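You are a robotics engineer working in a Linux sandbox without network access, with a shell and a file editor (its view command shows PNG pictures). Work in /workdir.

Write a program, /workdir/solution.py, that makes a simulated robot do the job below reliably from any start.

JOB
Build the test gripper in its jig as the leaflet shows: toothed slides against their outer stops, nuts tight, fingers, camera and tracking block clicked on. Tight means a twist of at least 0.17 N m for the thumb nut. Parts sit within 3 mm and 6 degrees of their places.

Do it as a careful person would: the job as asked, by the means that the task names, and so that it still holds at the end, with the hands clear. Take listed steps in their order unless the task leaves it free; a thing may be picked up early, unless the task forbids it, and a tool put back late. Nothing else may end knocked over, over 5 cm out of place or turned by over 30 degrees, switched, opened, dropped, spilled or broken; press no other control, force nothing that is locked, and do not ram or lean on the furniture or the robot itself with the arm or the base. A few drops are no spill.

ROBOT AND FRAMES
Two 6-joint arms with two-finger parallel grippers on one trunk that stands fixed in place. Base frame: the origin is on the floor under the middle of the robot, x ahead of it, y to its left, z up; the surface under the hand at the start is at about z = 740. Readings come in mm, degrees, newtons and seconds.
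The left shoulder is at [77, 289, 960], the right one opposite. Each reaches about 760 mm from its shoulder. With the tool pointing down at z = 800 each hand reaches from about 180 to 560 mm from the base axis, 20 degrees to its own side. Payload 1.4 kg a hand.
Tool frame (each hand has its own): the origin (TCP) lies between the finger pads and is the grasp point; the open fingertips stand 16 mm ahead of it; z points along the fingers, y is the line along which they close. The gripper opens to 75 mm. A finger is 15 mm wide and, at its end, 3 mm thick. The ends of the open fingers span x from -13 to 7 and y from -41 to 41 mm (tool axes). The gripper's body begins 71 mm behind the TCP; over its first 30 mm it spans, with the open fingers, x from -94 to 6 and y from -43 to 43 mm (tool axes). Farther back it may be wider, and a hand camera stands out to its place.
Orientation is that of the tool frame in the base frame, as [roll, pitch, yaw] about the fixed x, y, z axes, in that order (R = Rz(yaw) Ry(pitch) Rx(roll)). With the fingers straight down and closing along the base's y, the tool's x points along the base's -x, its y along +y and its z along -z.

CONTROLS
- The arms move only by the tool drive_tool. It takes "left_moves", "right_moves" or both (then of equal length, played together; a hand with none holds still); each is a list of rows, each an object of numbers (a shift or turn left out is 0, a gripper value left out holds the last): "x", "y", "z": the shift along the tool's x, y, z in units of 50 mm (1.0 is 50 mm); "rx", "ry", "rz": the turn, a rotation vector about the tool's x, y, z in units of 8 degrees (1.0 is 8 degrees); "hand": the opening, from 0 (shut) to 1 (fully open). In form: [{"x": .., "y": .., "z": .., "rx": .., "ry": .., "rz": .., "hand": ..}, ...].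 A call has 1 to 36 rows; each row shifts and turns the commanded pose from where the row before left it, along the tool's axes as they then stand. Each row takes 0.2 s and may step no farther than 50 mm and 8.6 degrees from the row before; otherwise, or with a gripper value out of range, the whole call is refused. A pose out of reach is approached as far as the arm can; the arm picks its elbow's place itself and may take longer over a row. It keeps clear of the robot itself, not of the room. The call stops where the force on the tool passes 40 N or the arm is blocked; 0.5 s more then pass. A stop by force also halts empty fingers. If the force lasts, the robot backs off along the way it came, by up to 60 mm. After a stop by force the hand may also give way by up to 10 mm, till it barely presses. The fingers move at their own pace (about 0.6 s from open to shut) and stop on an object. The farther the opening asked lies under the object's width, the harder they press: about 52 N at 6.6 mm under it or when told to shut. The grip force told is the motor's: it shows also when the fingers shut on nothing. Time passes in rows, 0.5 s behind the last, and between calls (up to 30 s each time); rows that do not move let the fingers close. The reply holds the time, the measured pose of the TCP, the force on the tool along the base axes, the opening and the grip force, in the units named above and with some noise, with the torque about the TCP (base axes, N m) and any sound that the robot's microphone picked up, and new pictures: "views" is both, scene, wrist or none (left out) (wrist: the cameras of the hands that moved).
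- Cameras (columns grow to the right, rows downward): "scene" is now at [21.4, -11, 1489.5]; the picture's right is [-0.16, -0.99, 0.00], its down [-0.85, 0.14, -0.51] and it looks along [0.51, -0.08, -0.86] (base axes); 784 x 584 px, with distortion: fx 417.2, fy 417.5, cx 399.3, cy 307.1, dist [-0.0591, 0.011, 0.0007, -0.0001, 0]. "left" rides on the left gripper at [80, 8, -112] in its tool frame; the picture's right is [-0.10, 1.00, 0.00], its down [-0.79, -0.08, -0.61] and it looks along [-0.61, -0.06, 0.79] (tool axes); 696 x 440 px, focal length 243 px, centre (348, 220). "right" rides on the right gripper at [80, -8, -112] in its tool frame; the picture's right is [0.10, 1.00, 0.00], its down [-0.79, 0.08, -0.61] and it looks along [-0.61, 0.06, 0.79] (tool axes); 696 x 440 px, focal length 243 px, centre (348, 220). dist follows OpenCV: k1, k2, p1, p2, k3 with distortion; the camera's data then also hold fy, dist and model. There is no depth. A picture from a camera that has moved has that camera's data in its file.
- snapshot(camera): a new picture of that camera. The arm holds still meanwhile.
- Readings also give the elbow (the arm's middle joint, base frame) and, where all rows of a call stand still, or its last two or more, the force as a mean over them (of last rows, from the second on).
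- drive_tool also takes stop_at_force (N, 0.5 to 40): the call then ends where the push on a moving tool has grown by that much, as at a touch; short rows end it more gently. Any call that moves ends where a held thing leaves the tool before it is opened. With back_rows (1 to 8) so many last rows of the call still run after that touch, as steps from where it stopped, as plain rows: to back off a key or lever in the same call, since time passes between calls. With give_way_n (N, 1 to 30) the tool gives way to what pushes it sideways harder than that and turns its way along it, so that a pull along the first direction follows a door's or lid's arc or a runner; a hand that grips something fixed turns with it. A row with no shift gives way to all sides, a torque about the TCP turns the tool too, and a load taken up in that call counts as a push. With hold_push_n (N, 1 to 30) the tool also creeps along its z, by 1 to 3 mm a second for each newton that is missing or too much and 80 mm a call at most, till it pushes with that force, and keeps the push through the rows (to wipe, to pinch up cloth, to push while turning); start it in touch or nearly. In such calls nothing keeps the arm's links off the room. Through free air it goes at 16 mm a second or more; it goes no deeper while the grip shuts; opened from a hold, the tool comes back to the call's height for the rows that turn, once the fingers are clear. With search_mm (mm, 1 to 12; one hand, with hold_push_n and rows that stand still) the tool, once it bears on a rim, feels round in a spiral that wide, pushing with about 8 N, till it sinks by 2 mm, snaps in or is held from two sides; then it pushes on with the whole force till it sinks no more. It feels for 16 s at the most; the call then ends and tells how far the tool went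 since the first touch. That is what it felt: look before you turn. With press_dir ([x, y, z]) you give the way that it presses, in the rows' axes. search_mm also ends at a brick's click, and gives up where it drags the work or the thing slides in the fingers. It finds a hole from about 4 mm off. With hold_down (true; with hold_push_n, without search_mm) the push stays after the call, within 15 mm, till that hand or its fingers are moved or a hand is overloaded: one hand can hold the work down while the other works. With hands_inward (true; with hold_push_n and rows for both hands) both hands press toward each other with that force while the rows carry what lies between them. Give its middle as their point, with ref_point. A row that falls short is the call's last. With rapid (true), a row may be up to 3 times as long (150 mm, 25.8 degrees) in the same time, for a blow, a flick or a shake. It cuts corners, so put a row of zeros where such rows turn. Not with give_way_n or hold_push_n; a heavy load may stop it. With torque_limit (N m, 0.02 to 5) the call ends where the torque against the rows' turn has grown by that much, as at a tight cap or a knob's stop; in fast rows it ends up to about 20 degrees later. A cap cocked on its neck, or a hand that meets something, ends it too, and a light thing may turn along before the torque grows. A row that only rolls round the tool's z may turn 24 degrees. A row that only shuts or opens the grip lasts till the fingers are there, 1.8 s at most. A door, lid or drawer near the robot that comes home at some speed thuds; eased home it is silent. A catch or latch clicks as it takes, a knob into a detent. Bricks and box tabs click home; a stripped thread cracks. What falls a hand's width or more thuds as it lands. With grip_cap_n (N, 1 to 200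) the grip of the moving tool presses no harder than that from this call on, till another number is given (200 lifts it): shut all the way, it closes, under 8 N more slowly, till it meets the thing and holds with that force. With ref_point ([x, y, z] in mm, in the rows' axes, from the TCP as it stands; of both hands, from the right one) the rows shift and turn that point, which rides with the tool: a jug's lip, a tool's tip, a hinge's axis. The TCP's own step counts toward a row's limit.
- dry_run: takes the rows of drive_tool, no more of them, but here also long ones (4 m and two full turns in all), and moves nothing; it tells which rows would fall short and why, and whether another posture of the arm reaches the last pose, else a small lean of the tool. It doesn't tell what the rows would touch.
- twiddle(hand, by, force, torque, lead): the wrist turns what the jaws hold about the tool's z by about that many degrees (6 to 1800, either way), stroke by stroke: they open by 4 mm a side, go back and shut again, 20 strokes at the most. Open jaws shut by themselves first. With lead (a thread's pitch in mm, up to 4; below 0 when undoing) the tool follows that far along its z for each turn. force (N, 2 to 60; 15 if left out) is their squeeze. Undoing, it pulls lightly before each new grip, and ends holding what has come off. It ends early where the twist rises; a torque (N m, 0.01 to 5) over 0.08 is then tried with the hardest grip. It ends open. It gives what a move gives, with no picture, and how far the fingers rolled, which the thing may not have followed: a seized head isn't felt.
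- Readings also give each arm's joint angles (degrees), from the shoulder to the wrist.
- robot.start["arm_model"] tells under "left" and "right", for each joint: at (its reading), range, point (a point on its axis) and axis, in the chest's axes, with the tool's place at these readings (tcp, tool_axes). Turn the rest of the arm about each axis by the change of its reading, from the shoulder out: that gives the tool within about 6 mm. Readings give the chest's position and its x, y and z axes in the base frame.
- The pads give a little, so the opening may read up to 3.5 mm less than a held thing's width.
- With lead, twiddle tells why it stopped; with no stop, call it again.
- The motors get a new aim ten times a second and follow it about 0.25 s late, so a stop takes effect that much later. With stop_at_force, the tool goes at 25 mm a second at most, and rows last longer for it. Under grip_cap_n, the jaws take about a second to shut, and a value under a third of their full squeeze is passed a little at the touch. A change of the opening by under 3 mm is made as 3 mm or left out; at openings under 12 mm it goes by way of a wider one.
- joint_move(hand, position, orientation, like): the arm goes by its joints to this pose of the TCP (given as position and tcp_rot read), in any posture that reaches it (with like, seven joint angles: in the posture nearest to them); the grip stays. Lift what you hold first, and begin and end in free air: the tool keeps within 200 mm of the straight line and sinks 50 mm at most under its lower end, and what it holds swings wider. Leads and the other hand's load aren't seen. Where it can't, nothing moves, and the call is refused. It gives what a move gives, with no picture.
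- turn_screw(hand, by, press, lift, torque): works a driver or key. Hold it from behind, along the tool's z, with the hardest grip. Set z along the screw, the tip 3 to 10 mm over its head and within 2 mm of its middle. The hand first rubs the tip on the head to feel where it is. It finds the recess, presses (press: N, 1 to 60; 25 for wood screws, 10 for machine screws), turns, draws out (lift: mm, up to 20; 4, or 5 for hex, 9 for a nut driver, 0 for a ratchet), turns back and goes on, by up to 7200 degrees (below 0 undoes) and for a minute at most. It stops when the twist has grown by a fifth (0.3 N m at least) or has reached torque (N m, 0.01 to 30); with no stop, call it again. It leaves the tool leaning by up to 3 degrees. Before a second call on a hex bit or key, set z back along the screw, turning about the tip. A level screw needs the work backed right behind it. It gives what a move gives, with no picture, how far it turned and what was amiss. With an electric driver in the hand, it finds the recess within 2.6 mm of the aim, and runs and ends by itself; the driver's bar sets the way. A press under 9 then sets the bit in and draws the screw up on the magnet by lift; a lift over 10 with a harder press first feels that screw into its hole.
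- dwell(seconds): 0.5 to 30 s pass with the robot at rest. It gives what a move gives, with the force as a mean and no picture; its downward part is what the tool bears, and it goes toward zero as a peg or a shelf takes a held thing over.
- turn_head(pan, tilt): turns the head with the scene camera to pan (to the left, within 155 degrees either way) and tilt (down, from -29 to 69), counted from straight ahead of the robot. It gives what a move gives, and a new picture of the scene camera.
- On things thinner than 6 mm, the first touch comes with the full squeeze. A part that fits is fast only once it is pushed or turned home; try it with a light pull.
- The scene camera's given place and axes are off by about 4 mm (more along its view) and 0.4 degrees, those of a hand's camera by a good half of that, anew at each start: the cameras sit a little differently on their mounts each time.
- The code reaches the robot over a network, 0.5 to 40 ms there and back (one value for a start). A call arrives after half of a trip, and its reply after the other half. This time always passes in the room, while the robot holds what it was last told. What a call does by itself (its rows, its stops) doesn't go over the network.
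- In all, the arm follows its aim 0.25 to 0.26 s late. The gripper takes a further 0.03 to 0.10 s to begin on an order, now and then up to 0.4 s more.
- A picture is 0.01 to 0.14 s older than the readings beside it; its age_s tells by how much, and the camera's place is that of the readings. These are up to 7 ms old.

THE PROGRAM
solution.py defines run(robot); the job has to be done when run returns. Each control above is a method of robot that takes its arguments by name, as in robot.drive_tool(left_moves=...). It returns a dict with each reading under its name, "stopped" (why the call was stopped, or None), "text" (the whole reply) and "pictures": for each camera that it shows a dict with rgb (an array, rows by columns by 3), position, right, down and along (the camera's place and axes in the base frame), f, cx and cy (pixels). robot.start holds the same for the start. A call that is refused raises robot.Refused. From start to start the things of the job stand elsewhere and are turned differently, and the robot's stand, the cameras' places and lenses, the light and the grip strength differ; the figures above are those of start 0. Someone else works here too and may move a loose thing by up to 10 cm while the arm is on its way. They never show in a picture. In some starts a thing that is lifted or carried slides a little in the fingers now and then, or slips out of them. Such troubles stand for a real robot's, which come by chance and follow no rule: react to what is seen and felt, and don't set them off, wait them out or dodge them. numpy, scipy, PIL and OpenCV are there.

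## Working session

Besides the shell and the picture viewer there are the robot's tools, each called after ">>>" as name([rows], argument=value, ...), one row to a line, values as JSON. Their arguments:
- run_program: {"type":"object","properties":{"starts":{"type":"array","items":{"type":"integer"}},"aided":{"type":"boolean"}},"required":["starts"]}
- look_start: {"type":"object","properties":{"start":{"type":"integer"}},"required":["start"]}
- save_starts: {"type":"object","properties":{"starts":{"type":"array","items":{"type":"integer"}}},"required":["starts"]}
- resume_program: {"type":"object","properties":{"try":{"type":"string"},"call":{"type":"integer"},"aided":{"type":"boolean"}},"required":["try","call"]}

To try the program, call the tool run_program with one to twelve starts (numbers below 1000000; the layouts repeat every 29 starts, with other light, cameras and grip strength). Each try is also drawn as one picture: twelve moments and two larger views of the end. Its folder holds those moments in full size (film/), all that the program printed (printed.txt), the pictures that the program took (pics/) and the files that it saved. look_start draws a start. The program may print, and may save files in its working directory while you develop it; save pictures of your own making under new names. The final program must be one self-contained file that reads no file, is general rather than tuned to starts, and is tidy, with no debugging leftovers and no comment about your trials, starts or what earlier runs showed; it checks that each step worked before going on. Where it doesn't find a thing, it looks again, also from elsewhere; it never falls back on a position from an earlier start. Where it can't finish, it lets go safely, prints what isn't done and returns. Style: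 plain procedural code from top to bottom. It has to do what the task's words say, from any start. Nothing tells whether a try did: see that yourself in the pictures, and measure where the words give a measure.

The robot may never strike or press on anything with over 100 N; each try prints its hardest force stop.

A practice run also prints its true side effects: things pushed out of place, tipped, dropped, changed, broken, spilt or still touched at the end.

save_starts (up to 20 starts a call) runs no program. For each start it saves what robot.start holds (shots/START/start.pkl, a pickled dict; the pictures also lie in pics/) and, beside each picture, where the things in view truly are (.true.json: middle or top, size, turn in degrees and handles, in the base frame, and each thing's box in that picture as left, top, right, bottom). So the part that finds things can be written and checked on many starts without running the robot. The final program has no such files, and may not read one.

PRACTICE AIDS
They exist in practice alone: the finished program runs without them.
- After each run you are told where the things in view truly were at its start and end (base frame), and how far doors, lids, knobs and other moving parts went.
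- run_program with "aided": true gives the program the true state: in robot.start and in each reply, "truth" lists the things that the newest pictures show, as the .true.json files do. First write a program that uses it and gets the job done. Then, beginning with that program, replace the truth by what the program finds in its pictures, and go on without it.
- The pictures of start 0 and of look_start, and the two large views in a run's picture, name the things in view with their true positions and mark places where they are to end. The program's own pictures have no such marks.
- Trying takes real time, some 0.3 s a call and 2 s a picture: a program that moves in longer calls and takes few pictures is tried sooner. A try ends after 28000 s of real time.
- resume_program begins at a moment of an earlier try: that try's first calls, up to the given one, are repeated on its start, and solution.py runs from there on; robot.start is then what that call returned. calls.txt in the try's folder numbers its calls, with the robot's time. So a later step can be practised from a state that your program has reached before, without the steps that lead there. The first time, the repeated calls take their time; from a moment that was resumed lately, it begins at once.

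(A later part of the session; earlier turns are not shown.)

```bash
cd /workdir && cat src/g_find.py; sed -n 1,200p src/f_world.py
```

```text
# ---------------------------------------------------------------------------
# Finding things: what differs from the table's colour is matched against the parts' shapes
# ---------------------------------------------------------------------------

LYING = [3, 3, 0.3, 0.4, 0.4, 7]  # how well a thing is placed by its outline alone, and what the table leaves open
PROPPED = [3, 3, 4, 7, 7, 7]


def on_level(view, pixels, z):
    """Where the sight lines through pixels meet a level."""
    camera = camera_located(view)[0]
    flat = (np.asarray(pixels, float) - view["centre"]) / view["f"]
    rays = np.concatenate([flat, np.ones(flat.shape[:-1] + (1,))], -1) @ camera[:3, :3].T
    return camera[:3, 3] + rays * (z - camera[2, 3]) / np.minimum(rays[..., 2:], -0.05)


def mask_of(view, shapes, grow=0):
    mask = silhouette(view, seen_from(camera_located(view)[0], shapes))
    kernel = cv2.getStructuringElement(cv2.MORPH_ELLIPSE, (2 * abs(grow) + 1,) * 2)
    return (cv2.dilate if grow > 0 else cv2.erode)(mask, kernel) > 0


def colours(view):
    """Each pixel's colour as against the table round it; HIDDEN where an arm may be."""
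    if "colours" not in view:
        logs = np.log(cv2.GaussianBlur(view["rgb"].astype(np.float32), (0, 0), 0.9) + 4)
        tints = np.dstack([logs[..., 0] - logs[..., 1], logs[..., 2] - logs[..., 1], logs.mean(2)])
        arms = [pair for hand in HANDS for pair in arm_shapes(hand)[bool(held_by(hand)):]
                if hand != view["camera"] or pair[0] is not CAMERA_CASE]
        covered = mask_of(view, arms, 3)
        view["table"] = mask_of(view, [(thing["shape"], thing["pose"]) for thing in things_of("table")], -3)
        bare = view["table"] & ~covered & ~mask_of(view, fixed_shapes())
        tints -= np.median(tints[bare] if bare.sum() > 500 else tints[~covered], axis=0)
        bare = (bare & (np.hypot(tints[..., 0], tints[..., 1]) < 0.06) & (tints[..., 2] > -0.9)).astype(np.float32)
        tints -= cv2.blur(tints * bare[..., None], (81, 81)) / (cv2.blur(bare, (81, 81))[..., None] + 0.02)
        red, blue, light = np.moveaxis(tints, 2, 0)
        grey = (blue > 0.075) | (light < -1.0) | (light > 0.25)
        if view["camera"] == "scene":
            grey |= np.abs(light - cv2.medianBlur(np.ascontiguousarray(light), 5)) > 0.08
        view["colours"] = np.select([covered, red > np.where(blue < -0.2, 0.36, 0.2), (red < -0.2) & (blue > 0.3),
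                                     red < -0.28, blue < -0.2, grey],
                                    [HIDDEN, ORANGE, BLUE, GREEN, YELLOW, GREY], PLAIN).astype(np.uint8)
    return view["colours"]


def fixed_shapes():
    return [(thing["shape"], place_of(thing)) for thing in THINGS if thing["kind"] in ("jig", "housing", "leaflet")]


def having(labels, wanted):
    return np.isin(np.arange(HIDDEN + 1), wanted)[labels]


def unexplained(view):
    """The colours of a picture, with all that known things account for marked as HIDDEN."""
    labels = colours(view).copy()
    for thing in THINGS:
        if thing["kind"] != "table":
            own = having(labels, [GREY] + KINDS[thing["kind"]]["colours"]) | (thing["kind"] == "leaflet")
            labels[own & mask_of(view, [(thing["shape"], place_of(thing))], 3)] = HIDDEN
    return labels


def strays(view):
    """The patches on the table that no known thing accounts for, largest first."""
    labels = unexplained(view)
    odd = (labels != PLAIN) & (labels != HIDDEN) & view["table"]
    odd = cv2.morphologyEx(odd.astype(np.uint8), cv2.MORPH_OPEN, np.ones((3, 3), np.uint8))
    count, parts, _, middles = cv2.connectedComponentsWithStats(cv2.dilate(odd, np.ones((3, 3), np.uint8)))
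    eye, patches = camera_located(view)[0], []
    for i in range(1, count):
        pixels = np.argwhere((parts == i) & (odd > 0))
        place = on_level(view, middles[i], TABLE + 10)
        depth = (place - eye[:3, 3]) @ eye[:3, 2]
        area = len(pixels) * (depth / view["f"]) ** 2 * depth / length(place - eye[:3, 3])
        if area > 110:
            shares = np.bincount(labels[tuple(pixels.T)], minlength=HIDDEN) / len(pixels)
            patches.append(dict(place=place, area=area, pixels=pixels[:, ::-1], colours=np.flatnonzero(shares > 0.2)))
    return sorted(patches, key=lambda patch: -patch["area"])


def changed_places(view, kind):
    """Where something unknown has come to lie since parts of a kind were first moved, largest change first."""
    now, then = (np.log(cv2.GaussianBlur(rgb.astype(np.float32), (0, 0), 1.2) + 10)
                 for rgb in (view["rgb"], WORLD["handled"][kind]))
    known = [(thing["shape"], place_of(thing)) for thing in THINGS if is_loose(thing) or thing["kind"] == kind]
    labels = colours(view)
    changed = np.abs(now - then - np.median(now - then, (0, 1))).max(2) > 0.12
    changed &= view["table"] & (labels != HIDDEN) & ~mask_of(view, known, 3)
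    _, parts, stats, middles = cv2.connectedComponentsWithStats(changed.astype(np.uint8))
    places = []
    for i in 1 + np.argsort(-stats[1:, cv2.CC_STAT_AREA]):
        if stats[i, cv2.CC_STAT_AREA] > 15 and (labels[parts == i] != PLAIN).mean() > 0.15:
            line = on_level(view, middles[i], TABLE + np.arange(130.0, 0, -2)[:, None])
            room = np.min([distance_to(body, apply(inverse(T), line)) for body, T in thing_shapes()], 0)
            places.append(line[np.argmax(room < 9)])
    return places


def colour_fill(view, kind, T):
    """The share of a thing's unhidden outline that has its colours, and the share that is unhidden."""
    body = KINDS[kind]["shape"]
    seen = inverse(camera_located(view)[0]) @ T
    pixels = np.argwhere(silhouette(view, [(body, seen)]))
    if len(pixels) < 8:
        return 0.0, 0.0
    pixels = pixels[thinned(len(pixels), 300)]
    rays = unit(np.c_[(pixels[:, ::-1] - view["centre"]) / view["f"], np.ones(len(pixels))])
    labels = colours(view)[tuple(pixels.T)]
    front = rays * (length(apply(seen, body["centre"])) - 0.3 * body["reach"])
    shown = (labels != HIDDEN) & ~hidden(front, blockers(view, (body, T)), 0.0)
    inside = in_picture(view, project(view, apply(seen, body["hull"]))).mean()
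    return having(labels[shown], KINDS[kind]["colours"]).sum() / max(shown.sum(), 1), shown.mean() * inside


def tone_error(view, kind, T):
    """How badly the light and dark spots of a part fit the picture, from 0 to 1; the pose is in the camera's frame."""
    marks = KINDS[kind].get("tones", np.zeros((0, 7)))
    points, normals = apply(T, marks[:, :3]), marks[:, 3:6] @ T[:3, :3].T
    shown = (dot(normals, unit(points)) < -0.3) & in_picture(view, project(view, points))
    shown &= ~hidden(points + 0.7 * normals, blockers(view) + [(KINDS[kind]["shape"], T)], -0.2)
    tone, normals = marks[shown, 6], normals[shown]
    if not tone.any():
        return 0.1
    light = sample(view["smooth"], project(view, points[shown])).mean(-1)
    weights = np.exp(6 * normals @ normals.T) * tone
    return np.abs(np.clip((light * weights.sum(1) / (weights @ light) - 0.45) / 0.4, 0, 1) - tone).mean()


def showing(kind, T):
    """The pose of what is sure to stand out from the table: of a faint part just its top, to which it is flattened."""
    top = shift(z=apply(T, KINDS[kind]["shape"]["hull"])[:, 2].max())
    return top @ np.diag([1, 1, 0.05 if "faint" in KINDS[kind] else 1, 1]) @ inverse(top) @ T


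def outline_matches(view, labels, kind, place, turns, span):
    """Slides a kind's outline over the picture within span of a place, at each turn: a list of (score, pose)."""
    body, back = KINDS[kind]["shape"], inverse(camera_located(view)[0])
    seen = apply(back, place)
    per_mm = view["f"] / seen[2] * length(seen) / seen[2]
    zoom = min(1.0, 28 / (body["reach"] * per_mm))
    half, slack = int(1.15 * body["reach"] * per_mm * zoom) + 3, int(span * per_mm * zoom) + 1
    worth = np.dstack([having(labels, KINDS[kind]["colours"]), np.float32(-0.8) * (labels == PLAIN)])
    pixel = project(view, seen)
    window = cv2.warpAffine(cv2.blur(worth, (round(1 / zoom),) * 2), np.c_[zoom * np.eye(2), half + slack - zoom * pixel],
                            (2 * (half + slack) + 1,) * 2)
    matches = []
    for turn in turns:
        T = shift(*place[:2] - apply(turn, body["centre"])[:2], TABLE) @ turn
        middle = apply(T, body["centre"])
        small = dict(f=view["f"] * zoom, centre=half + zoom * (view["centre"] - project(view, apply(back, middle))))
        outlines = [silhouette(small, [(body, back @ U)], (2 * half + 1,) * 2) for U in (T, showing(kind, T))]
        _, score, _, at = cv2.minMaxLoc(cv2.matchTemplate(window, np.dstack(outlines).astype(np.float32), cv2.TM_CCORR))
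        matches.append((score / zoom ** 2, T, middle, pixel + (np.array(at) - slack) / zoom))
    scores, poses, middles, pixels = (np.array(column) for column in zip(*matches))
    poses[:, :3, 3] += on_level(view, pixels, middles[:, 2:]) - middles
    return [(scores[i], poses[i]) for i in np.argsort(-scores)]


def fit_guess(view, kind, T, spread):
    """Fits a part that is not yet known to a picture, from a guess of its pose; None if it does not show."""
    guess = dict(shape=KINDS[kind]["shape"], pose=T, parent=None)
    fit = fit_located(view, guess["shape"], (T, located(None)[1]), doubt_about(guess, np.eye(4), spread))
    if fit:
        fit.update(kind=kind, place=camera_located(view)[0] @ fit["pose"])
    return fit


def overlap(view, labels, patch, kind, T):
    """How well a part's outline and a patch cover each other, from 0 to 1."""
    outline, sure = (mask_of(view, [(KINDS[kind]["shape"], U)]) for U in (T, showing(kind, T)))
    own = having(labels, KINDS[kind]["colours"])
    left_out = (own & ~outline)[patch["pixels"][:, 1], patch["pixels"][:, 0]].sum()
    return (own & outline).sum() / max(1, (own & outline | (labels == PLAIN) & sure).sum() + left_out)


def guesses_for(view, labels, patch):
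    """The kinds and poses whose outlines fit a patch about equally well."""
    guesses = []
    for kind, data in KINDS.items():
        if "grips" in data and data["colours"][0] in patch["colours"]:
            for rest in resting_poses(kind):
                turns = rz(np.arange(0, 360 / data["turns"] if abs(rest[2, 2]) > 0.99 else 360, 10.0)) @ rest
                found = outline_matches(view, labels, kind, patch["place"], turns, 8 + 0.3 * np.sqrt(patch["area"]))
                for _ in range(4):
                    guesses += [(score, kind, T) for score, T in found[:1]]
                    found = [(score, T) for score, T in found if gap(T, guesses[-1][2])[1] > 25]
    best = max([score for score, _, _ in guesses], default=0)
    return [(kind, T) for score, kind, T in guesses if score > 0.8 * best > 0]


def enough_of(kind):
    """The share of its edges that a picture has to show of a thing."""
    return 0.35 if "faint" in KINDS[kind] else 0.45


def surplus(kind):
    """How many more parts of a kind are known than the kit has."""
    return len(things_of(kind)) - sum(step["kind"] == kind for step in STEPS)


def recognise(view, patch):
    """Adds the part that best explains a patch to the known things; None if no part does."""
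    labels, fits = unexplained(view), []
    for kind, T in guesses_for(view, labels, patch):
        beside = clearance([(KINDS[kind]["shape"], T)], thing_shapes(*things_of("table")), 5) < 3
        spread = PROPPED if beside else LYING
        fit = fit_guess(view, kind, T, spread)
        if fit:
            fit.update(spread=spread, overlap=overlap(view, labels, patch, kind, fit["place"]))
            fit["merit"] += fit["overlap"] - 1.5 * tone_error(view, kind, fit["pose"])
            fits.append(fit)
    longest = max([fit["length"] for fit in fits], default=0)

    def rank(fit):
        may_lie = KINDS[fit["kind"]].get("lies") or fit["kind"] in WORLD["handled"]
        unlikely = (0 if fit["place"][2, 2] > 0.9 else 0.03 if may_lie else 0.35) + 0.3 * (surplus(fit["kind"]) >= 0)
        return fit["merit"] - (fit["met"] - 0.3) * (1 - fit["length"] / longest) / 2 - unlikely

    best = max(fits, key=rank, default=None)
    if best and best["overlap"] > 0.6 and best["met"] > enough_of(best["kind"]) + 0.05 and best["merit"] > 1.08:
        thing = add_part(best, np.multiply(best["spread"], [3, 3, 1, 1, 1, 2]))
        if best["spread"] is LYING:
            thing["pose"] = lying_flat(thing)
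        return thing
    return None


def add_part(fit, spread):
    """Adds a fitted part to the known things. The marker of a block that does not stand counts as unread."""
    thing = add_thing(fit["kind"], fit["place"], spread)
    thing["unread"] = fit["kind"] == "block" and fit["place"][2, 2] < 0.9
    return thing


def lying_flat(thing):
    """A part's pose if it lay level on the table, in the way of lying that it is nearest to."""
    T, body = place_of(thing), thing["shape"]
    ups = np.array([rest[2] for rest in resting_poses(thing["kind"])])[:, :3] @ alike(thing["kind"])[:, :3, :3]
    up = max(ups.reshape(-1, 3) @ T[:3, :3].T, key=lambda up: up[2])
    T = about(apply(T, body["centre"]), turn_onto(up, UP)) @ T
    return shift(z=TABLE - apply(T, body["hull"])[:, 2].min()) @ T


def find_fixture(view, kind, span):
    """Adds a thing that stands on the table roughly square to the robot, where its outline fits best."""
    labels, turns, body = unexplained(view), rz(np.arange(-120, -59, 4.0)), KINDS[kind]["shape"]
    table = things_of("table")[0]
    matches = [outline_matches(view, labels, kind, patch["place"], turns, span)[0]
               for patch in strays(view) if patch["area"] > 2000]
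    matches = [(score, T) for score, T in matches
               if distance_to(table["shape"], apply(inverse(table["pose"]) @ T, body["hull"] * [1, 1, 0])).max() < 60]
    if not matches:
        raise Trouble(f"the {kind} was not found")
    place = apply(max(matches, key=lambda match: match[0])[1], body["centre"])
    return add_thing(kind, outline_matches(view, labels, kind, place, turns, 20)[0][1], [8, 8, 0.05, 0.05, 0.05, 4])


# ---------------------------------------------------------------------------
# What is known: one Kalman filter over the arms' reading errors, the head camera and the things
# Its state is made of slots of six values. A thing's pose is given in its parent: the room, a hand or another thing.
# ---------------------------------------------------------------------------

ZERO, SAG, SHOULDER, MOUNT, DRIFT, JITTER = range(6)
ARM_DOUBT = np.array([[0.8, 0.8, 0.8, 3.2, 2.0, 2.2], [0.01, 0.03, 0.05, 0.2, 0.3, 0.5], [20.0, 20, 20, 0.3, 0.4, 0.3],
                      [2.0, 2.0, 2.0, 0.3, 0.3, 0.3], [0.07, 0.1, 0.1, 0.25, 0.25, 0.25],
                      [0.35, 0.35, 0.35, 0.1, 0.1, 0.1]])
USUAL_SAG = np.array([0, 0.045, 0.03, 0.34, 0.94, 0])  # degrees per N m
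USUAL_DROOP = np.array([0, 0, 0, 0, -0.7, 0])  # of a shoulder
HEAD_SLOT, SLOTS = 12, 52
FIT_DOUBT = np.array([0.1, 0.1, 0.1, 0.15, 0.15, 0.15])

ARMS = {}
THINGS = []
WORLD = {}


class Trouble(Exception):
    """Something did not go as planned."""


def slot(index):
    return slice(6 * index, 6 * index + 6)


def arm_slot(hand, which):
    return slot(6 * HANDS.index(hand) + which)


def reset_doubt(where, cov):
    WORLD["cov"][where, :] = WORLD["cov"][:, where] = 0
    WORLD["cov"][where, where] = cov


def variance(spread):
    return np.diag(np.square(np.array(spread, float)))


def begin(robot):
    THINGS.clear()
    WORLD.update(robot=robot, cov=np.zeros((6 * SLOTS, 6 * SLOTS)), head=np.zeros(6), clutter=[], examined=[],
                 built={}, tried=set(), handled={}, snapped=False)
    reset_doubt(slot(HEAD_SLOT), variance([3, 3, 6, 0.4, 0.4, 0.4]))
    for hand in HANDS:
        home = shift(420, -315 * SIDE[hand], 835) @ DOWN
        ARMS[hand] = dict(errors=np.zeros((6, 6)), aim=read_pose(robot.start, hand), q=joints_for(hand, home))
        ARMS[hand]["errors"][[SAG, SHOULDER]] = USUAL_SAG, USUAL_DROOP
        for which, doubt in enumerate(ARM_DOUBT):
            reset_doubt(arm_slot(hand, which), variance(doubt))
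    for hand in HANDS:
        trust_position(hand)
    take_readings(robot.start, HANDS)


def trust_position(hand):
    """Takes in that the tool's position reads nearly right in the middle of an arm's working space."""
    T, rates = relative((link_frames(hand, ARMS[hand]["q"])[6], 0), located(hand))
    H = np.linalg.inv(variance([2, 2, 2, 90, 90, 90]))
    learn(rates, H, -H @ to_twist(T))


def read_pose(reply, hand):
    return pose(Rotation.from_euler("xyz", reply[hand + "_tcp_rot"], degrees=True).as_matrix(), reply[hand + "_position"])


def take_readings(reply, driven):
    """Notes a reply's readings. With a move, the part of an arm's error that depends on its posture fades."""
    for hand, arm in ARMS.items():
        q = joints_for(hand, read_pose(reply, hand))
        arm.update(opening=reply[hand + "_grip_width"], squeeze=reply[hand + "_grasp_force"])
        arm['force']=np.array(reply[hand + "_ft_force"])  # DEV
        if hand in driven or np.abs(q - arm["q"]).max() > 1:
            for which, kept in ((DRIFT, np.exp(-length(q - arm["q"]) / 40)), (JITTER, 0.0)):
                where = arm_slot(hand, which)
                arm["errors"][which] *= kept
                WORLD["cov"][where, :] *= kept
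                WORLD["cov"][:, where] *= kept
                WORLD["cov"][where, where] += (1 - kept ** 2) * variance(ARM_DOUBT[which])
        arm["q"] = q


def joint_errors(hand, q):
    errors = ARMS[hand]["errors"]
    return errors[ZERO] + errors[SAG] * gravity_torques(hand, q) + errors[DRIFT]


def shoulder_error(hand):
    return about(shoulder(hand), from_twist(ARMS[hand]["errors"][SHOULDER]))


def true_frames(hand, q):
    """Where links and tool truly are at these joint readings."""
    return shoulder_error(hand) @ np.array(link_frames(hand, q + joint_errors(hand, q)))


def readings_for(hand, T):
    """The joint readings at which the tool truly has these poses."""
    q = joints_for(hand, inverse(shoulder_error(hand)) @ T)
    reading = q - joint_errors(hand, q - joint_errors(hand, q))
    return np.where(q[..., 2:3] < JOINT_LOW[2] - 5, q, reading)


def located(of):
    """The pose of a hand, a thing or the room (None), and its twist per unit of each of the filter's values."""
    rates = np.zeros((6, 6 * SLOTS))
    if of is None:
        return np.eye(4), rates
    if isinstance(of, dict):
        parent, rates = located(of["parent"])
        T = parent @ of["pose"]
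        rates[:, of["slot"]] = adjoint(T)
        return T, rates
    arm = ARMS[of]
    frames = true_frames(of, arm["q"])
    joints = joint_rates(of, frames)
    for which, part in ((ZERO, joints), (DRIFT, joints), (SAG, joints * gravity_torques(of, arm["q"])),
                        (SHOULDER, adjoint(shift(*shoulder(of)))), (JITTER, adjoint(frames[6]))):
        rates[:, arm_slot(of, which)] = part
    return frames[6] @ from_twist(arm["errors"][JITTER]), rates


def place_of(of):
    if isinstance(of, dict):
        return of["pose"] if of["parent"] is None else place_of(of["parent"]) @ of["pose"]
    return true_frames(of, ARMS[of]["q"])[6] @ from_twist(ARMS[of]["errors"][JITTER])


def middle_of(thing):
    return apply(place_of(thing), thing["shape"]["centre"])


def camera_located(view):
    if view["camera"] == "scene":
        T, rates = view["told"] @ from_twist(WORLD["head"]), located(None)[1]
        rates[:, slot(HEAD_SLOT)] = adjoint(T)
        return T, rates
    hand = view["camera"]
    tool, rates = located(hand)
    T = tool @ CAMERA_MOUNT[hand] @ from_twist(ARMS[hand]["errors"][MOUNT])
    rates[:, arm_slot(hand, MOUNT)] = adjoint(T)
    return T, rates


def relative(first, second):
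    """The second located thing as seen from the first, with the rates of its twist in its own frame."""
    return inverse(first[0]) @ second[0], adjoint(inverse(second[0])) @ (second[1] - first[1])


def learn(rates, H, g):
    """Takes in a measurement of rates @ state, given by its information matrix and gradient."""
    cross_cov = WORLD["cov"] @ rates.T
    gain = cross_cov @ np.linalg.inv(np.eye(len(H)) + H @ rates @ cross_cov)
    change = gain @ g
    cov = WORLD["cov"] - gain @ H @ cross_cov.T
    WORLD.update(cov=(cov + cov.T) / 2, head=WORLD["head"] + change[slot(HEAD_SLOT)])
    for i, hand in enumerate(HANDS):
        ARMS[hand]["errors"] += change[36 * i:36 * i + 36].reshape(6, 6)
    for thing in THINGS:
        thing["pose"] = thing["pose"] @ from_twist(change[thing["slot"]])


def belief():
    """A copy of all that the filter holds."""
    return (WORLD["cov"].copy(), WORLD["head"], [ARMS[hand]["errors"].copy() for hand in HANDS],
            [thing["pose"] for thing in THINGS])


def believe(cov, head, errors, poses):
    WORLD.update(cov=cov.copy(), head=head)
    for hand, values in zip(HANDS, errors):
        ARMS[hand]["errors"] = values.copy()
    for thing, T in zip(THINGS, poses):
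        thing["pose"] = T


def hold_to(thing, frame, wanted, spread):
    """Takes in that a frame on a thing has the wanted pose in its parent, within a spread along each of its axes."""
    rates = located(None)[1]
    rates[:, thing["slot"]] = adjoint(inverse(frame))
    H = np.linalg.inv(variance(spread))
    learn(rates, H, H @ to_twist(inverse(thing["pose"] @ frame) @ wanted))


def doubt_about(thing, axes, spread):
    """The covariance, in a thing's frame, of a spread about its middle along axes given in the base frame."""
    A = adjoint(pose(place_of(thing)[:3, :3].T @ axes[:3, :3], thing["shape"]["centre"]))
    return A @ variance(spread) @ A.T


def loosen(thing, axes, spread):
    WORLD["cov"][thing["slot"], thing["slot"]] += doubt_about(thing, axes, spread)


def add_thing(kind, T, spread, parent=None, body=None):
    taken = [thing["slot"] for thing in THINGS]
    free = [slot(i) for i in range(HEAD_SLOT + 1, SLOTS) if slot(i) not in taken]
    if not free:
        raise Trouble("there are more things on the table than can be kept track of")
```

```bash
cd /workdir && sed -n 200,302p src/f_world.py; grep -n "def clearance" -A22 src/b_shapes.py; grep -n "def distance_to" -A12 src/b_shapes.py; cat w/dev.py; cat w/rec.py
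```

```text
        raise Trouble("there are more things on the table than can be kept track of")
    thing = dict(kind=kind, shape=body or KINDS[kind]["shape"], pose=T, parent=parent, slot=free[0], seen=None)
    THINGS.append(thing)
    reset_doubt(thing["slot"], doubt_about(thing, np.eye(4), spread))
    return thing


def forget(thing):
    THINGS[:] = [other for other in THINGS if other is not thing]


def lose(thing):
    """Gives up a loose part as known, so that it is sought anew; until then the arms keep off its place."""
    if any(other is thing for other in THINGS) and is_loose(thing):
        forget(thing)
        WORLD["clutter"].append((thing["shape"], thing["pose"]))


def hand_over(thing, parent):
    """Makes a thing ride with another parent from where it is."""
    T, rates = relative(located(parent), located(thing))
    change = np.eye(6 * SLOTS)
    change[thing["slot"]] = rates
    WORLD["cov"] = change @ WORLD["cov"] @ change.T
    thing.update(pose=T, parent=parent)


def things_of(kind):
    return [thing for thing in THINGS if thing["kind"] == kind]


def is_loose(thing):
    return "grips" in KINDS[thing["kind"]] and thing["parent"] is None


def is_held(thing):
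    return isinstance(thing["parent"], str)


def held_by(hand):
    return next((thing for thing in THINGS if is_held(thing) and thing["parent"] == hand), None)


def arm_shapes(hand, q=None, opening=None):
    """An arm with what it holds, as a list of (shape, pose)."""
    frames = true_frames(hand, ARMS[hand]["q"] if q is None else q)
    tool = place_of(hand) if q is None else frames[6]
    held = [(thing["shape"], tool @ thing["pose"]) for thing in [held_by(hand)] if thing]
    return (held + hand_shapes(tool, ARMS[hand]["opening"] if opening is None else opening)
            + [(WRIST, frames[3]), (FOREARM, frames[2]), (UPPER_ARM, frames[1])])


def thing_shapes(*but):
    """The things that are not in a hand, as a list of (shape, pose)."""
    return [(thing["shape"], place_of(thing)) for thing in THINGS
            if not is_held(thing) and not any(thing is other for other in but)]


def seen_from(camera, shapes):
    back = inverse(camera)
    return [(body, back @ T) for body, T in shapes]


def blockers(view, body=None):
    """All that can hide a shape from a view's camera, in that camera's frame."""
    shapes = thing_shapes()
    for hand in HANDS:
        shapes += [pair for pair in arm_shapes(hand) if hand != view["camera"] or pair[0] is not CAMERA_CASE]
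    camera = camera_located(view)[0]
    return seen_from(camera, [(other, T) for other, T in shapes
                              if body is None or other is not body[0] or not np.allclose(T, body[1], atol=1e-6)])


def fit_located(view, body, where, extra=0.0):
    """Fits a located shape to a picture; extra is a covariance that widens the search."""
    T, rates = relative(camera_located(view), where)
    far = max(1.0, length(apply(T, body["centre"])) / 130)
    A = adjoint(shift(*body["centre"]))
    floor = A @ variance(FIT_DOUBT * np.repeat([far ** 1.5, far], 3)) @ A.T
    fit = fit_edges(view, body, T, rates @ WORLD["cov"] @ rates.T + floor + extra, blockers(view, (body, where[0])))
    if fit:
        fit.update(rates=rates, floor=floor, pose=T @ from_twist(fit["twist"]))
    return fit


def tempered(fit):
    """A fit's information matrix and gradient, with what can't be trusted in any one picture allowed for."""
    temper = np.linalg.inv(np.eye(6) + fit["H"] @ fit["floor"])
    return temper @ fit["H"], temper @ fit["g"]


def likelihood(fit, extra=0.0):
    """The logarithm of how likely a fit is, given what was known before it and an extra covariance."""
    H, g = tempered(fit)
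    cov = fit["rates"] @ WORLD["cov"] @ fit["rates"].T + extra
    M = np.eye(6) + H @ cov
    return (g @ cov @ np.linalg.solve(M, g) - np.linalg.slogdet(M)[1]) / 2


def take_in(fit):
    learn(fit["rates"], *tempered(fit))


187:def clearance(first, second, enough):
188-    """The least distance between two lists of (shape, pose), up to a distance that is enough."""
189-    least = enough
190-    centres = np.array([apply(T, body["centre"]) for body, T in second]).reshape(-1, 3)
191-    reaches = np.array([body["reach"] for body, _ in second])
192-    for body, T in first:
193-        apart = np.linalg.norm(centres - apply(T, body["centre"]), axis=1) - reaches - body["reach"]
194-        for other, U in (second[i] for i in np.flatnonzero(apart < least)):
195-            relative = inverse(U) @ T
196-            for a, b, into in ((body, other, relative), (other, body, inverse(relative))):
197-                points = apply(into, a["probes"])
198-                points = points[np.linalg.norm(points - b["centre"], axis=1) < b["reach"] + max(least, 0)]
199-                if len(points):
200-                    least = min(least, distance_to(b, points).min())
201-    return least
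202-
203-
170:def distance_to(body, points):
171-    """How far at least points lie outside a shape, in its frame; negative inside."""
172-    planes = body["planes"]
173-    heights = planes[..., :3].reshape(-1, 3) @ points.T - planes[..., 3].reshape(-1, 1)
174-    return heights.reshape(len(planes), -1, len(points)).max(1).min(0)
175-
176-
177-def least_distances(body, T, groups):
178-    """For each group of points, how far at least it lies outside a shape at a pose; exact only near it."""
179-    points = apply(inverse(T), groups)
180-    distances = np.linalg.norm(points - body["centre"], axis=-1) - body["reach"]
181-    near = distances < 50
182-    if near.any():
exec(open('/workdir/w/load.py').read())
exec(compile(open('/workdir/src/zz_dev.py').read().replace("open('out.txt','w')","sys.stdout"),'zz','exec'))
"""rec.py RUN ck view x y [kind-to-forget]: recognise offline on a saved view"""
exec(open('/workdir/w/dev.py').read())
def run_dir(run):
    a=str(run).split('_'); return sorted(glob.glob(f'/workdir/runs/{int(a[0]):03d}_start'+(a[1] if len(a)>1 else '*')))[0]
_cl=camera_located
def camera_located(view):
    return (view['C'],located(None)[1]) if 'C' in view else _cl(view)
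def set_view(run,ck,n):
    restore(None,f'{run_dir(run)}/ck_s{ck}.pkl'); WORLD.setdefault('handled',set())
    d=pickle.load(open(f'{run_dir(run)}/v{int(n):04d}.pkl','rb')); rgb=cv2.imdecode(d['png'],1)
    for h,(T,o) in d['hands'].items(): ARMS[h]['q']=readings_for(h,T); ARMS[h]['opening']=o
    return dict(rgb=rgb,smooth=cv2.GaussianBlur(rgb.astype(np.float32),(0,0),0.6),f=d['f'],centre=d['centre'],told=d['told'],fields={},camera=d['camera'],C=d['C'])
if __name__=='__main__':
    run,ck,x,y=sys.argv[1],sys.argv[2],float(sys.argv[3]),float(sys.argv[4]); ims=[]; ns=sys.argv[5:]
    for n in ns:
        v=set_view(run,ck,n)
        for t in list(THINGS):
            if is_loose(t) and length(middle_of(t)[:2]-[x,y])<25: forget(t)
        WORLD['handled']=set(os.environ.get('H','').split())
        patch=min(strays(v),key=lambda p:length(p['place'][:2]-[x,y])); labels=unexplained(v); fits=[]
        for kind,T in guesses_for(v,labels,patch):
            f=fit_guess(v,kind,T,LYING)
            if f:
                f['ov']=overlap(v,labels,patch,kind,f['place']); f['te']=tone_error(v,kind,f['pose']); f['m2']=f['merit']+f['ov']-1.5*f['te']; fits.append(f)
        fits.sort(key=lambda f:-f['m2'])
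        for f in fits[:5]: print(n,f['kind'],f['place'][2,:3].round(2),f"met {f['met']:.2f} merit {f['merit']:.2f} ov {f['ov']:.2f} te {f['te']:.2f} len {f['length']:.0f} -> {f['m2']:.2f}")
        recognise(v,patch)
        c=apply(inverse(v['C']),patch['place']); items=[(KINDS[f['kind']]['shape'],f['pose'],[]) for f in fits[:1]]
        half=float(os.environ.get('HALF',40)); ims.append((draw(v,items,c,half,380,dots=False),draw(v,items,c,half,380)))
    grid([a for a,b in ims]+[b for a,b in ims],len(ns),'a',ns+ns)
```

```bash
cd /workdir && cat src/h_move.py; grep -n "^def " src/a_geom.py | tr '\n' ' '
```

```text
# ---------------------------------------------------------------------------
# Moving an arm; paths are lists of joint readings
# ---------------------------------------------------------------------------

TRAVEL, CARRY, NEAR = 40.0, 30.0, 10.0  # millimetres a row
ROW_UNITS = np.array([50, 50, 50, 8, 8, 8])
STRETCHED = 32.0  # an arm whose elbow has been straighter than this takes longer to come to rest
ARM_TO_ARM = 25.0  # kept between the arms on top of any other margin


def call(control, driven=(), **arguments):
    try:
        reply = getattr(WORLD["robot"], control)(**arguments)
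    except WORLD["robot"].Refused as refusal:
        raise Trouble(f"the robot refused a call: {refusal}") from refusal
    WORLD["snapped"] |= any(line.startswith("heard") and "snap" in line for line in reply["text"].splitlines())
    if "left_position" in reply:
        take_readings(reply, driven)
    return reply


def aimed_at(hand):
    return joints_for(hand, ARMS[hand]["aim"])


def in_steps(hand, start, end, pace):
    """The joint angles on from start to end, in steps of at most pace millimetres and a like turn."""
    tools = link_frames(hand, np.linspace(start, end, 7))[6]
    distance, angle = 6 * np.max([gap(a, b) for a, b in zip(tools, tools[1:])], 0)
    return np.linspace(start, end, 2 + int(max(distance / pace, angle / min(7.5, pace / 4))))[1:]


def rows_through(aim, tools):
    """The rows that lead an aim through tool poses, rounded as the robot rounds them, and the aim after each."""
    rows, aims = [], []
    for T in tools:
        twist = to_twist(inverse(aim) @ T)
        twist = np.r_[twist[:3].round(1), twist[3:].round(2)]
        aim = aim @ from_twist(twist)
        rows.append(dict(zip(("x", "y", "z", "rx", "ry", "rz"), (twist / ROW_UNITS).tolist())))
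        aims.append(aim)
    return rows, aims


def reset_aim(hand, reply):
    """After a stop the arm's aim is not known; a move by the joints to where it stands sets it anew."""
    ARMS[hand]["aim"] = read_pose(reply, hand)
    with contextlib.suppress(Trouble):
        call("joint_move", [hand], hand=hand, position=reply[hand + "_position"], orientation=reply[hand + "_tcp_rot"],
             like=reply[hand + "_joint angles"])


def drive(hand, path, pace, opening=None, **options):
    """Leads the arm's aim along a path and lets the arm settle; the reply tells whether it was stopped."""
    arm, joints = ARMS[hand], [aimed_at(hand)]
    for q in path:
        if joint_room(q) < -1:
            raise Trouble(f"the {hand} arm can't reach as far as it should")
        joints += list(in_steps(hand, joints[-1], q, pace))
    pause = 8 if min(q[2] for q in joints) < STRETCHED else 1
    rows, aims = rows_through(arm["aim"], link_frames(hand, np.array(joints[1:] + joints[-1:] * pause))[6])
    if opening is not None:
        rows[0]["hand"] = float(np.clip(opening / WIDE_OPEN, 0, 1))
    for first in range(0, len(rows), 36):
        reply = call("drive_tool", [hand], **{hand + "_moves": rows[first:first + 36]}, **options)
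        arm["aim"] = aims[first:first + 36][-1]
        if reply["stopped"] or "out of reach" in reply["text"]:
            if "left the tool" in reply["text"]:
                forget(held_by(hand))
            reset_aim(hand, reply)
            return dict(reply, stopped=reply["stopped"] or "it fell short")
    return reply


def move(hand, path, pace, opening=None):
    """A drive that is to meet nothing."""
    stopped = drive(hand, path, pace, opening)["stopped"]
    if stopped:
        raise Trouble(f"the {hand} arm was stopped: {stopped}")


def set_jaws(hand, opening):
    row = dict(hand=float(np.clip(opening / WIDE_OPEN, 0, 1)))
    for _ in range(3):
        reply = call("drive_tool", **{hand + "_moves": [row, {}, {}]})
        if not reply["stopped"]:
            return
        reset_aim(hand, reply)
    raise Trouble(f"the {hand} jaws were stopped: {reply['stopped']}")


def straight(hand, start, end):
    """The path on which the tool goes straight from one true pose to another."""
    count = 2 + int(gap(start, end)[0] / 12)
    return readings_for(hand, np.array([between(start, end, f) for f in np.linspace(0, 1, count)[1:]]))


def surroundings(hand, *but):
    return thing_shapes(*but) + WORLD["clutter"], arm_shapes(OTHER[hand])


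def room_at(hand, q, around, opening, enough):
    """How far the arm, with what it holds, is from all round it at these readings."""
    shapes = arm_shapes(hand, q, opening)
    return min(clearance(shapes, around[0], enough), clearance(shapes, around[1], enough + ARM_TO_ARM) - ARM_TO_ARM,
               trunk_room(hand, q) + 20)


def is_free(hand, path, around, opening, margins):
    """Whether a path keeps its margins, which hold at its start and its end and widen away from them."""
    spacing = 6.0
    steps = np.vstack([in_steps(hand, a, b, spacing) for a, b in zip(path, path[1:])])
    i = 0
    while i < len(steps):
        needed = min(25.0, margins[0] + 0.2 * spacing * i, margins[1] + 0.2 * spacing * (len(steps) - 1 - i))
        room = room_at(hand, steps[i], around, opening, 90.0)
        if room < needed:
            return False
        i += 1 + int((room - 0.7 * needed) / (1.5 * spacing))
    return True


def raised(hand, q, height):
    """Readings near q at which the tool is higher by so much."""
    for _ in range(3):
        rates = joint_rates(hand, link_frames(hand, q), link_frames(hand, q)[6][:3, 3])
        q = q + rates.T @ np.linalg.solve(rates @ rates.T + 0.5 * np.eye(6), [0, 0, height / 3, 0, 0, 0])
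    return np.clip(q, JOINT_LOW + 2, JOINT_HIGH - 5)


def parked(hand):
    return joints_for(hand, shift(230, -500 * SIDE[hand], 1010) @ rz(-45 * SIDE[hand]) @ DOWN)


def free_path(hand, goal, opening):
    """A path to the goal that keeps clear of everything; None if there is none."""
    start, around = ARMS[hand]["q"], surroundings(hand)
    margins = [min(room, 0.4 * room) - 2 for room in (room_at(hand, q, around, opening, 30.0) for q in (start, goal))]
    heights = [(0, 0), (40, 40), (80, 80), (30, 130), (130, 30), (140, 140)]
    for middle in ([], [raised(hand, (start + goal) / 2, 160)], [parked(hand)]):
        for first, last in heights:
            path = [raised(hand, start, first)] * (first > 0) + middle + [raised(hand, goal, last)] * (last > 0) + [goal]
            if is_free(hand, [start] + path, around, opening, margins):
                return path
    return None


def travel(hand, goal, opening=None):
    """Takes the arm to these readings round all that is known."""
    if np.abs(goal - ARMS[hand]["q"]).max() > 1.5 or opening is not None:
        path = free_path(hand, goal, max(ARMS[hand]["opening"], opening or 0))
        if path is None:
            raise Trouble(f"the {hand} arm found no free way")
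        move(hand, path, CARRY if held_by(hand) else TRAVEL, opening)


def park(hand):
    travel(hand, parked(hand))


23:def pose(R=None, p=(0, 0, 0)): 31:def shift(x=0.0, y=0.0, z=0.0): 35:def axis_turn(i, j, degrees): 44:def rx(degrees): 48:def ry(degrees): 52:def rz(degrees): 56:def inverse(T): 63:def apply(T, points): 69:def about(point, T): 74:def from_twist(v): 79:def from_twists(rows): 85:def to_twist(T): 94:def adjoint(T): 103:def turn_onto(a, b): 108:def between(A, B, fraction): 112:def length(v): 116:def dot(a, b): 120:def unit(v): 125:def cross(a, b): 129:def angle_between(a, b): 133:def gap(A, B): 139:def turns_between(first, second): 144:def heading(v): 148:def wrap(degrees, period=360.0): 152:def thinned(count, most): 
```

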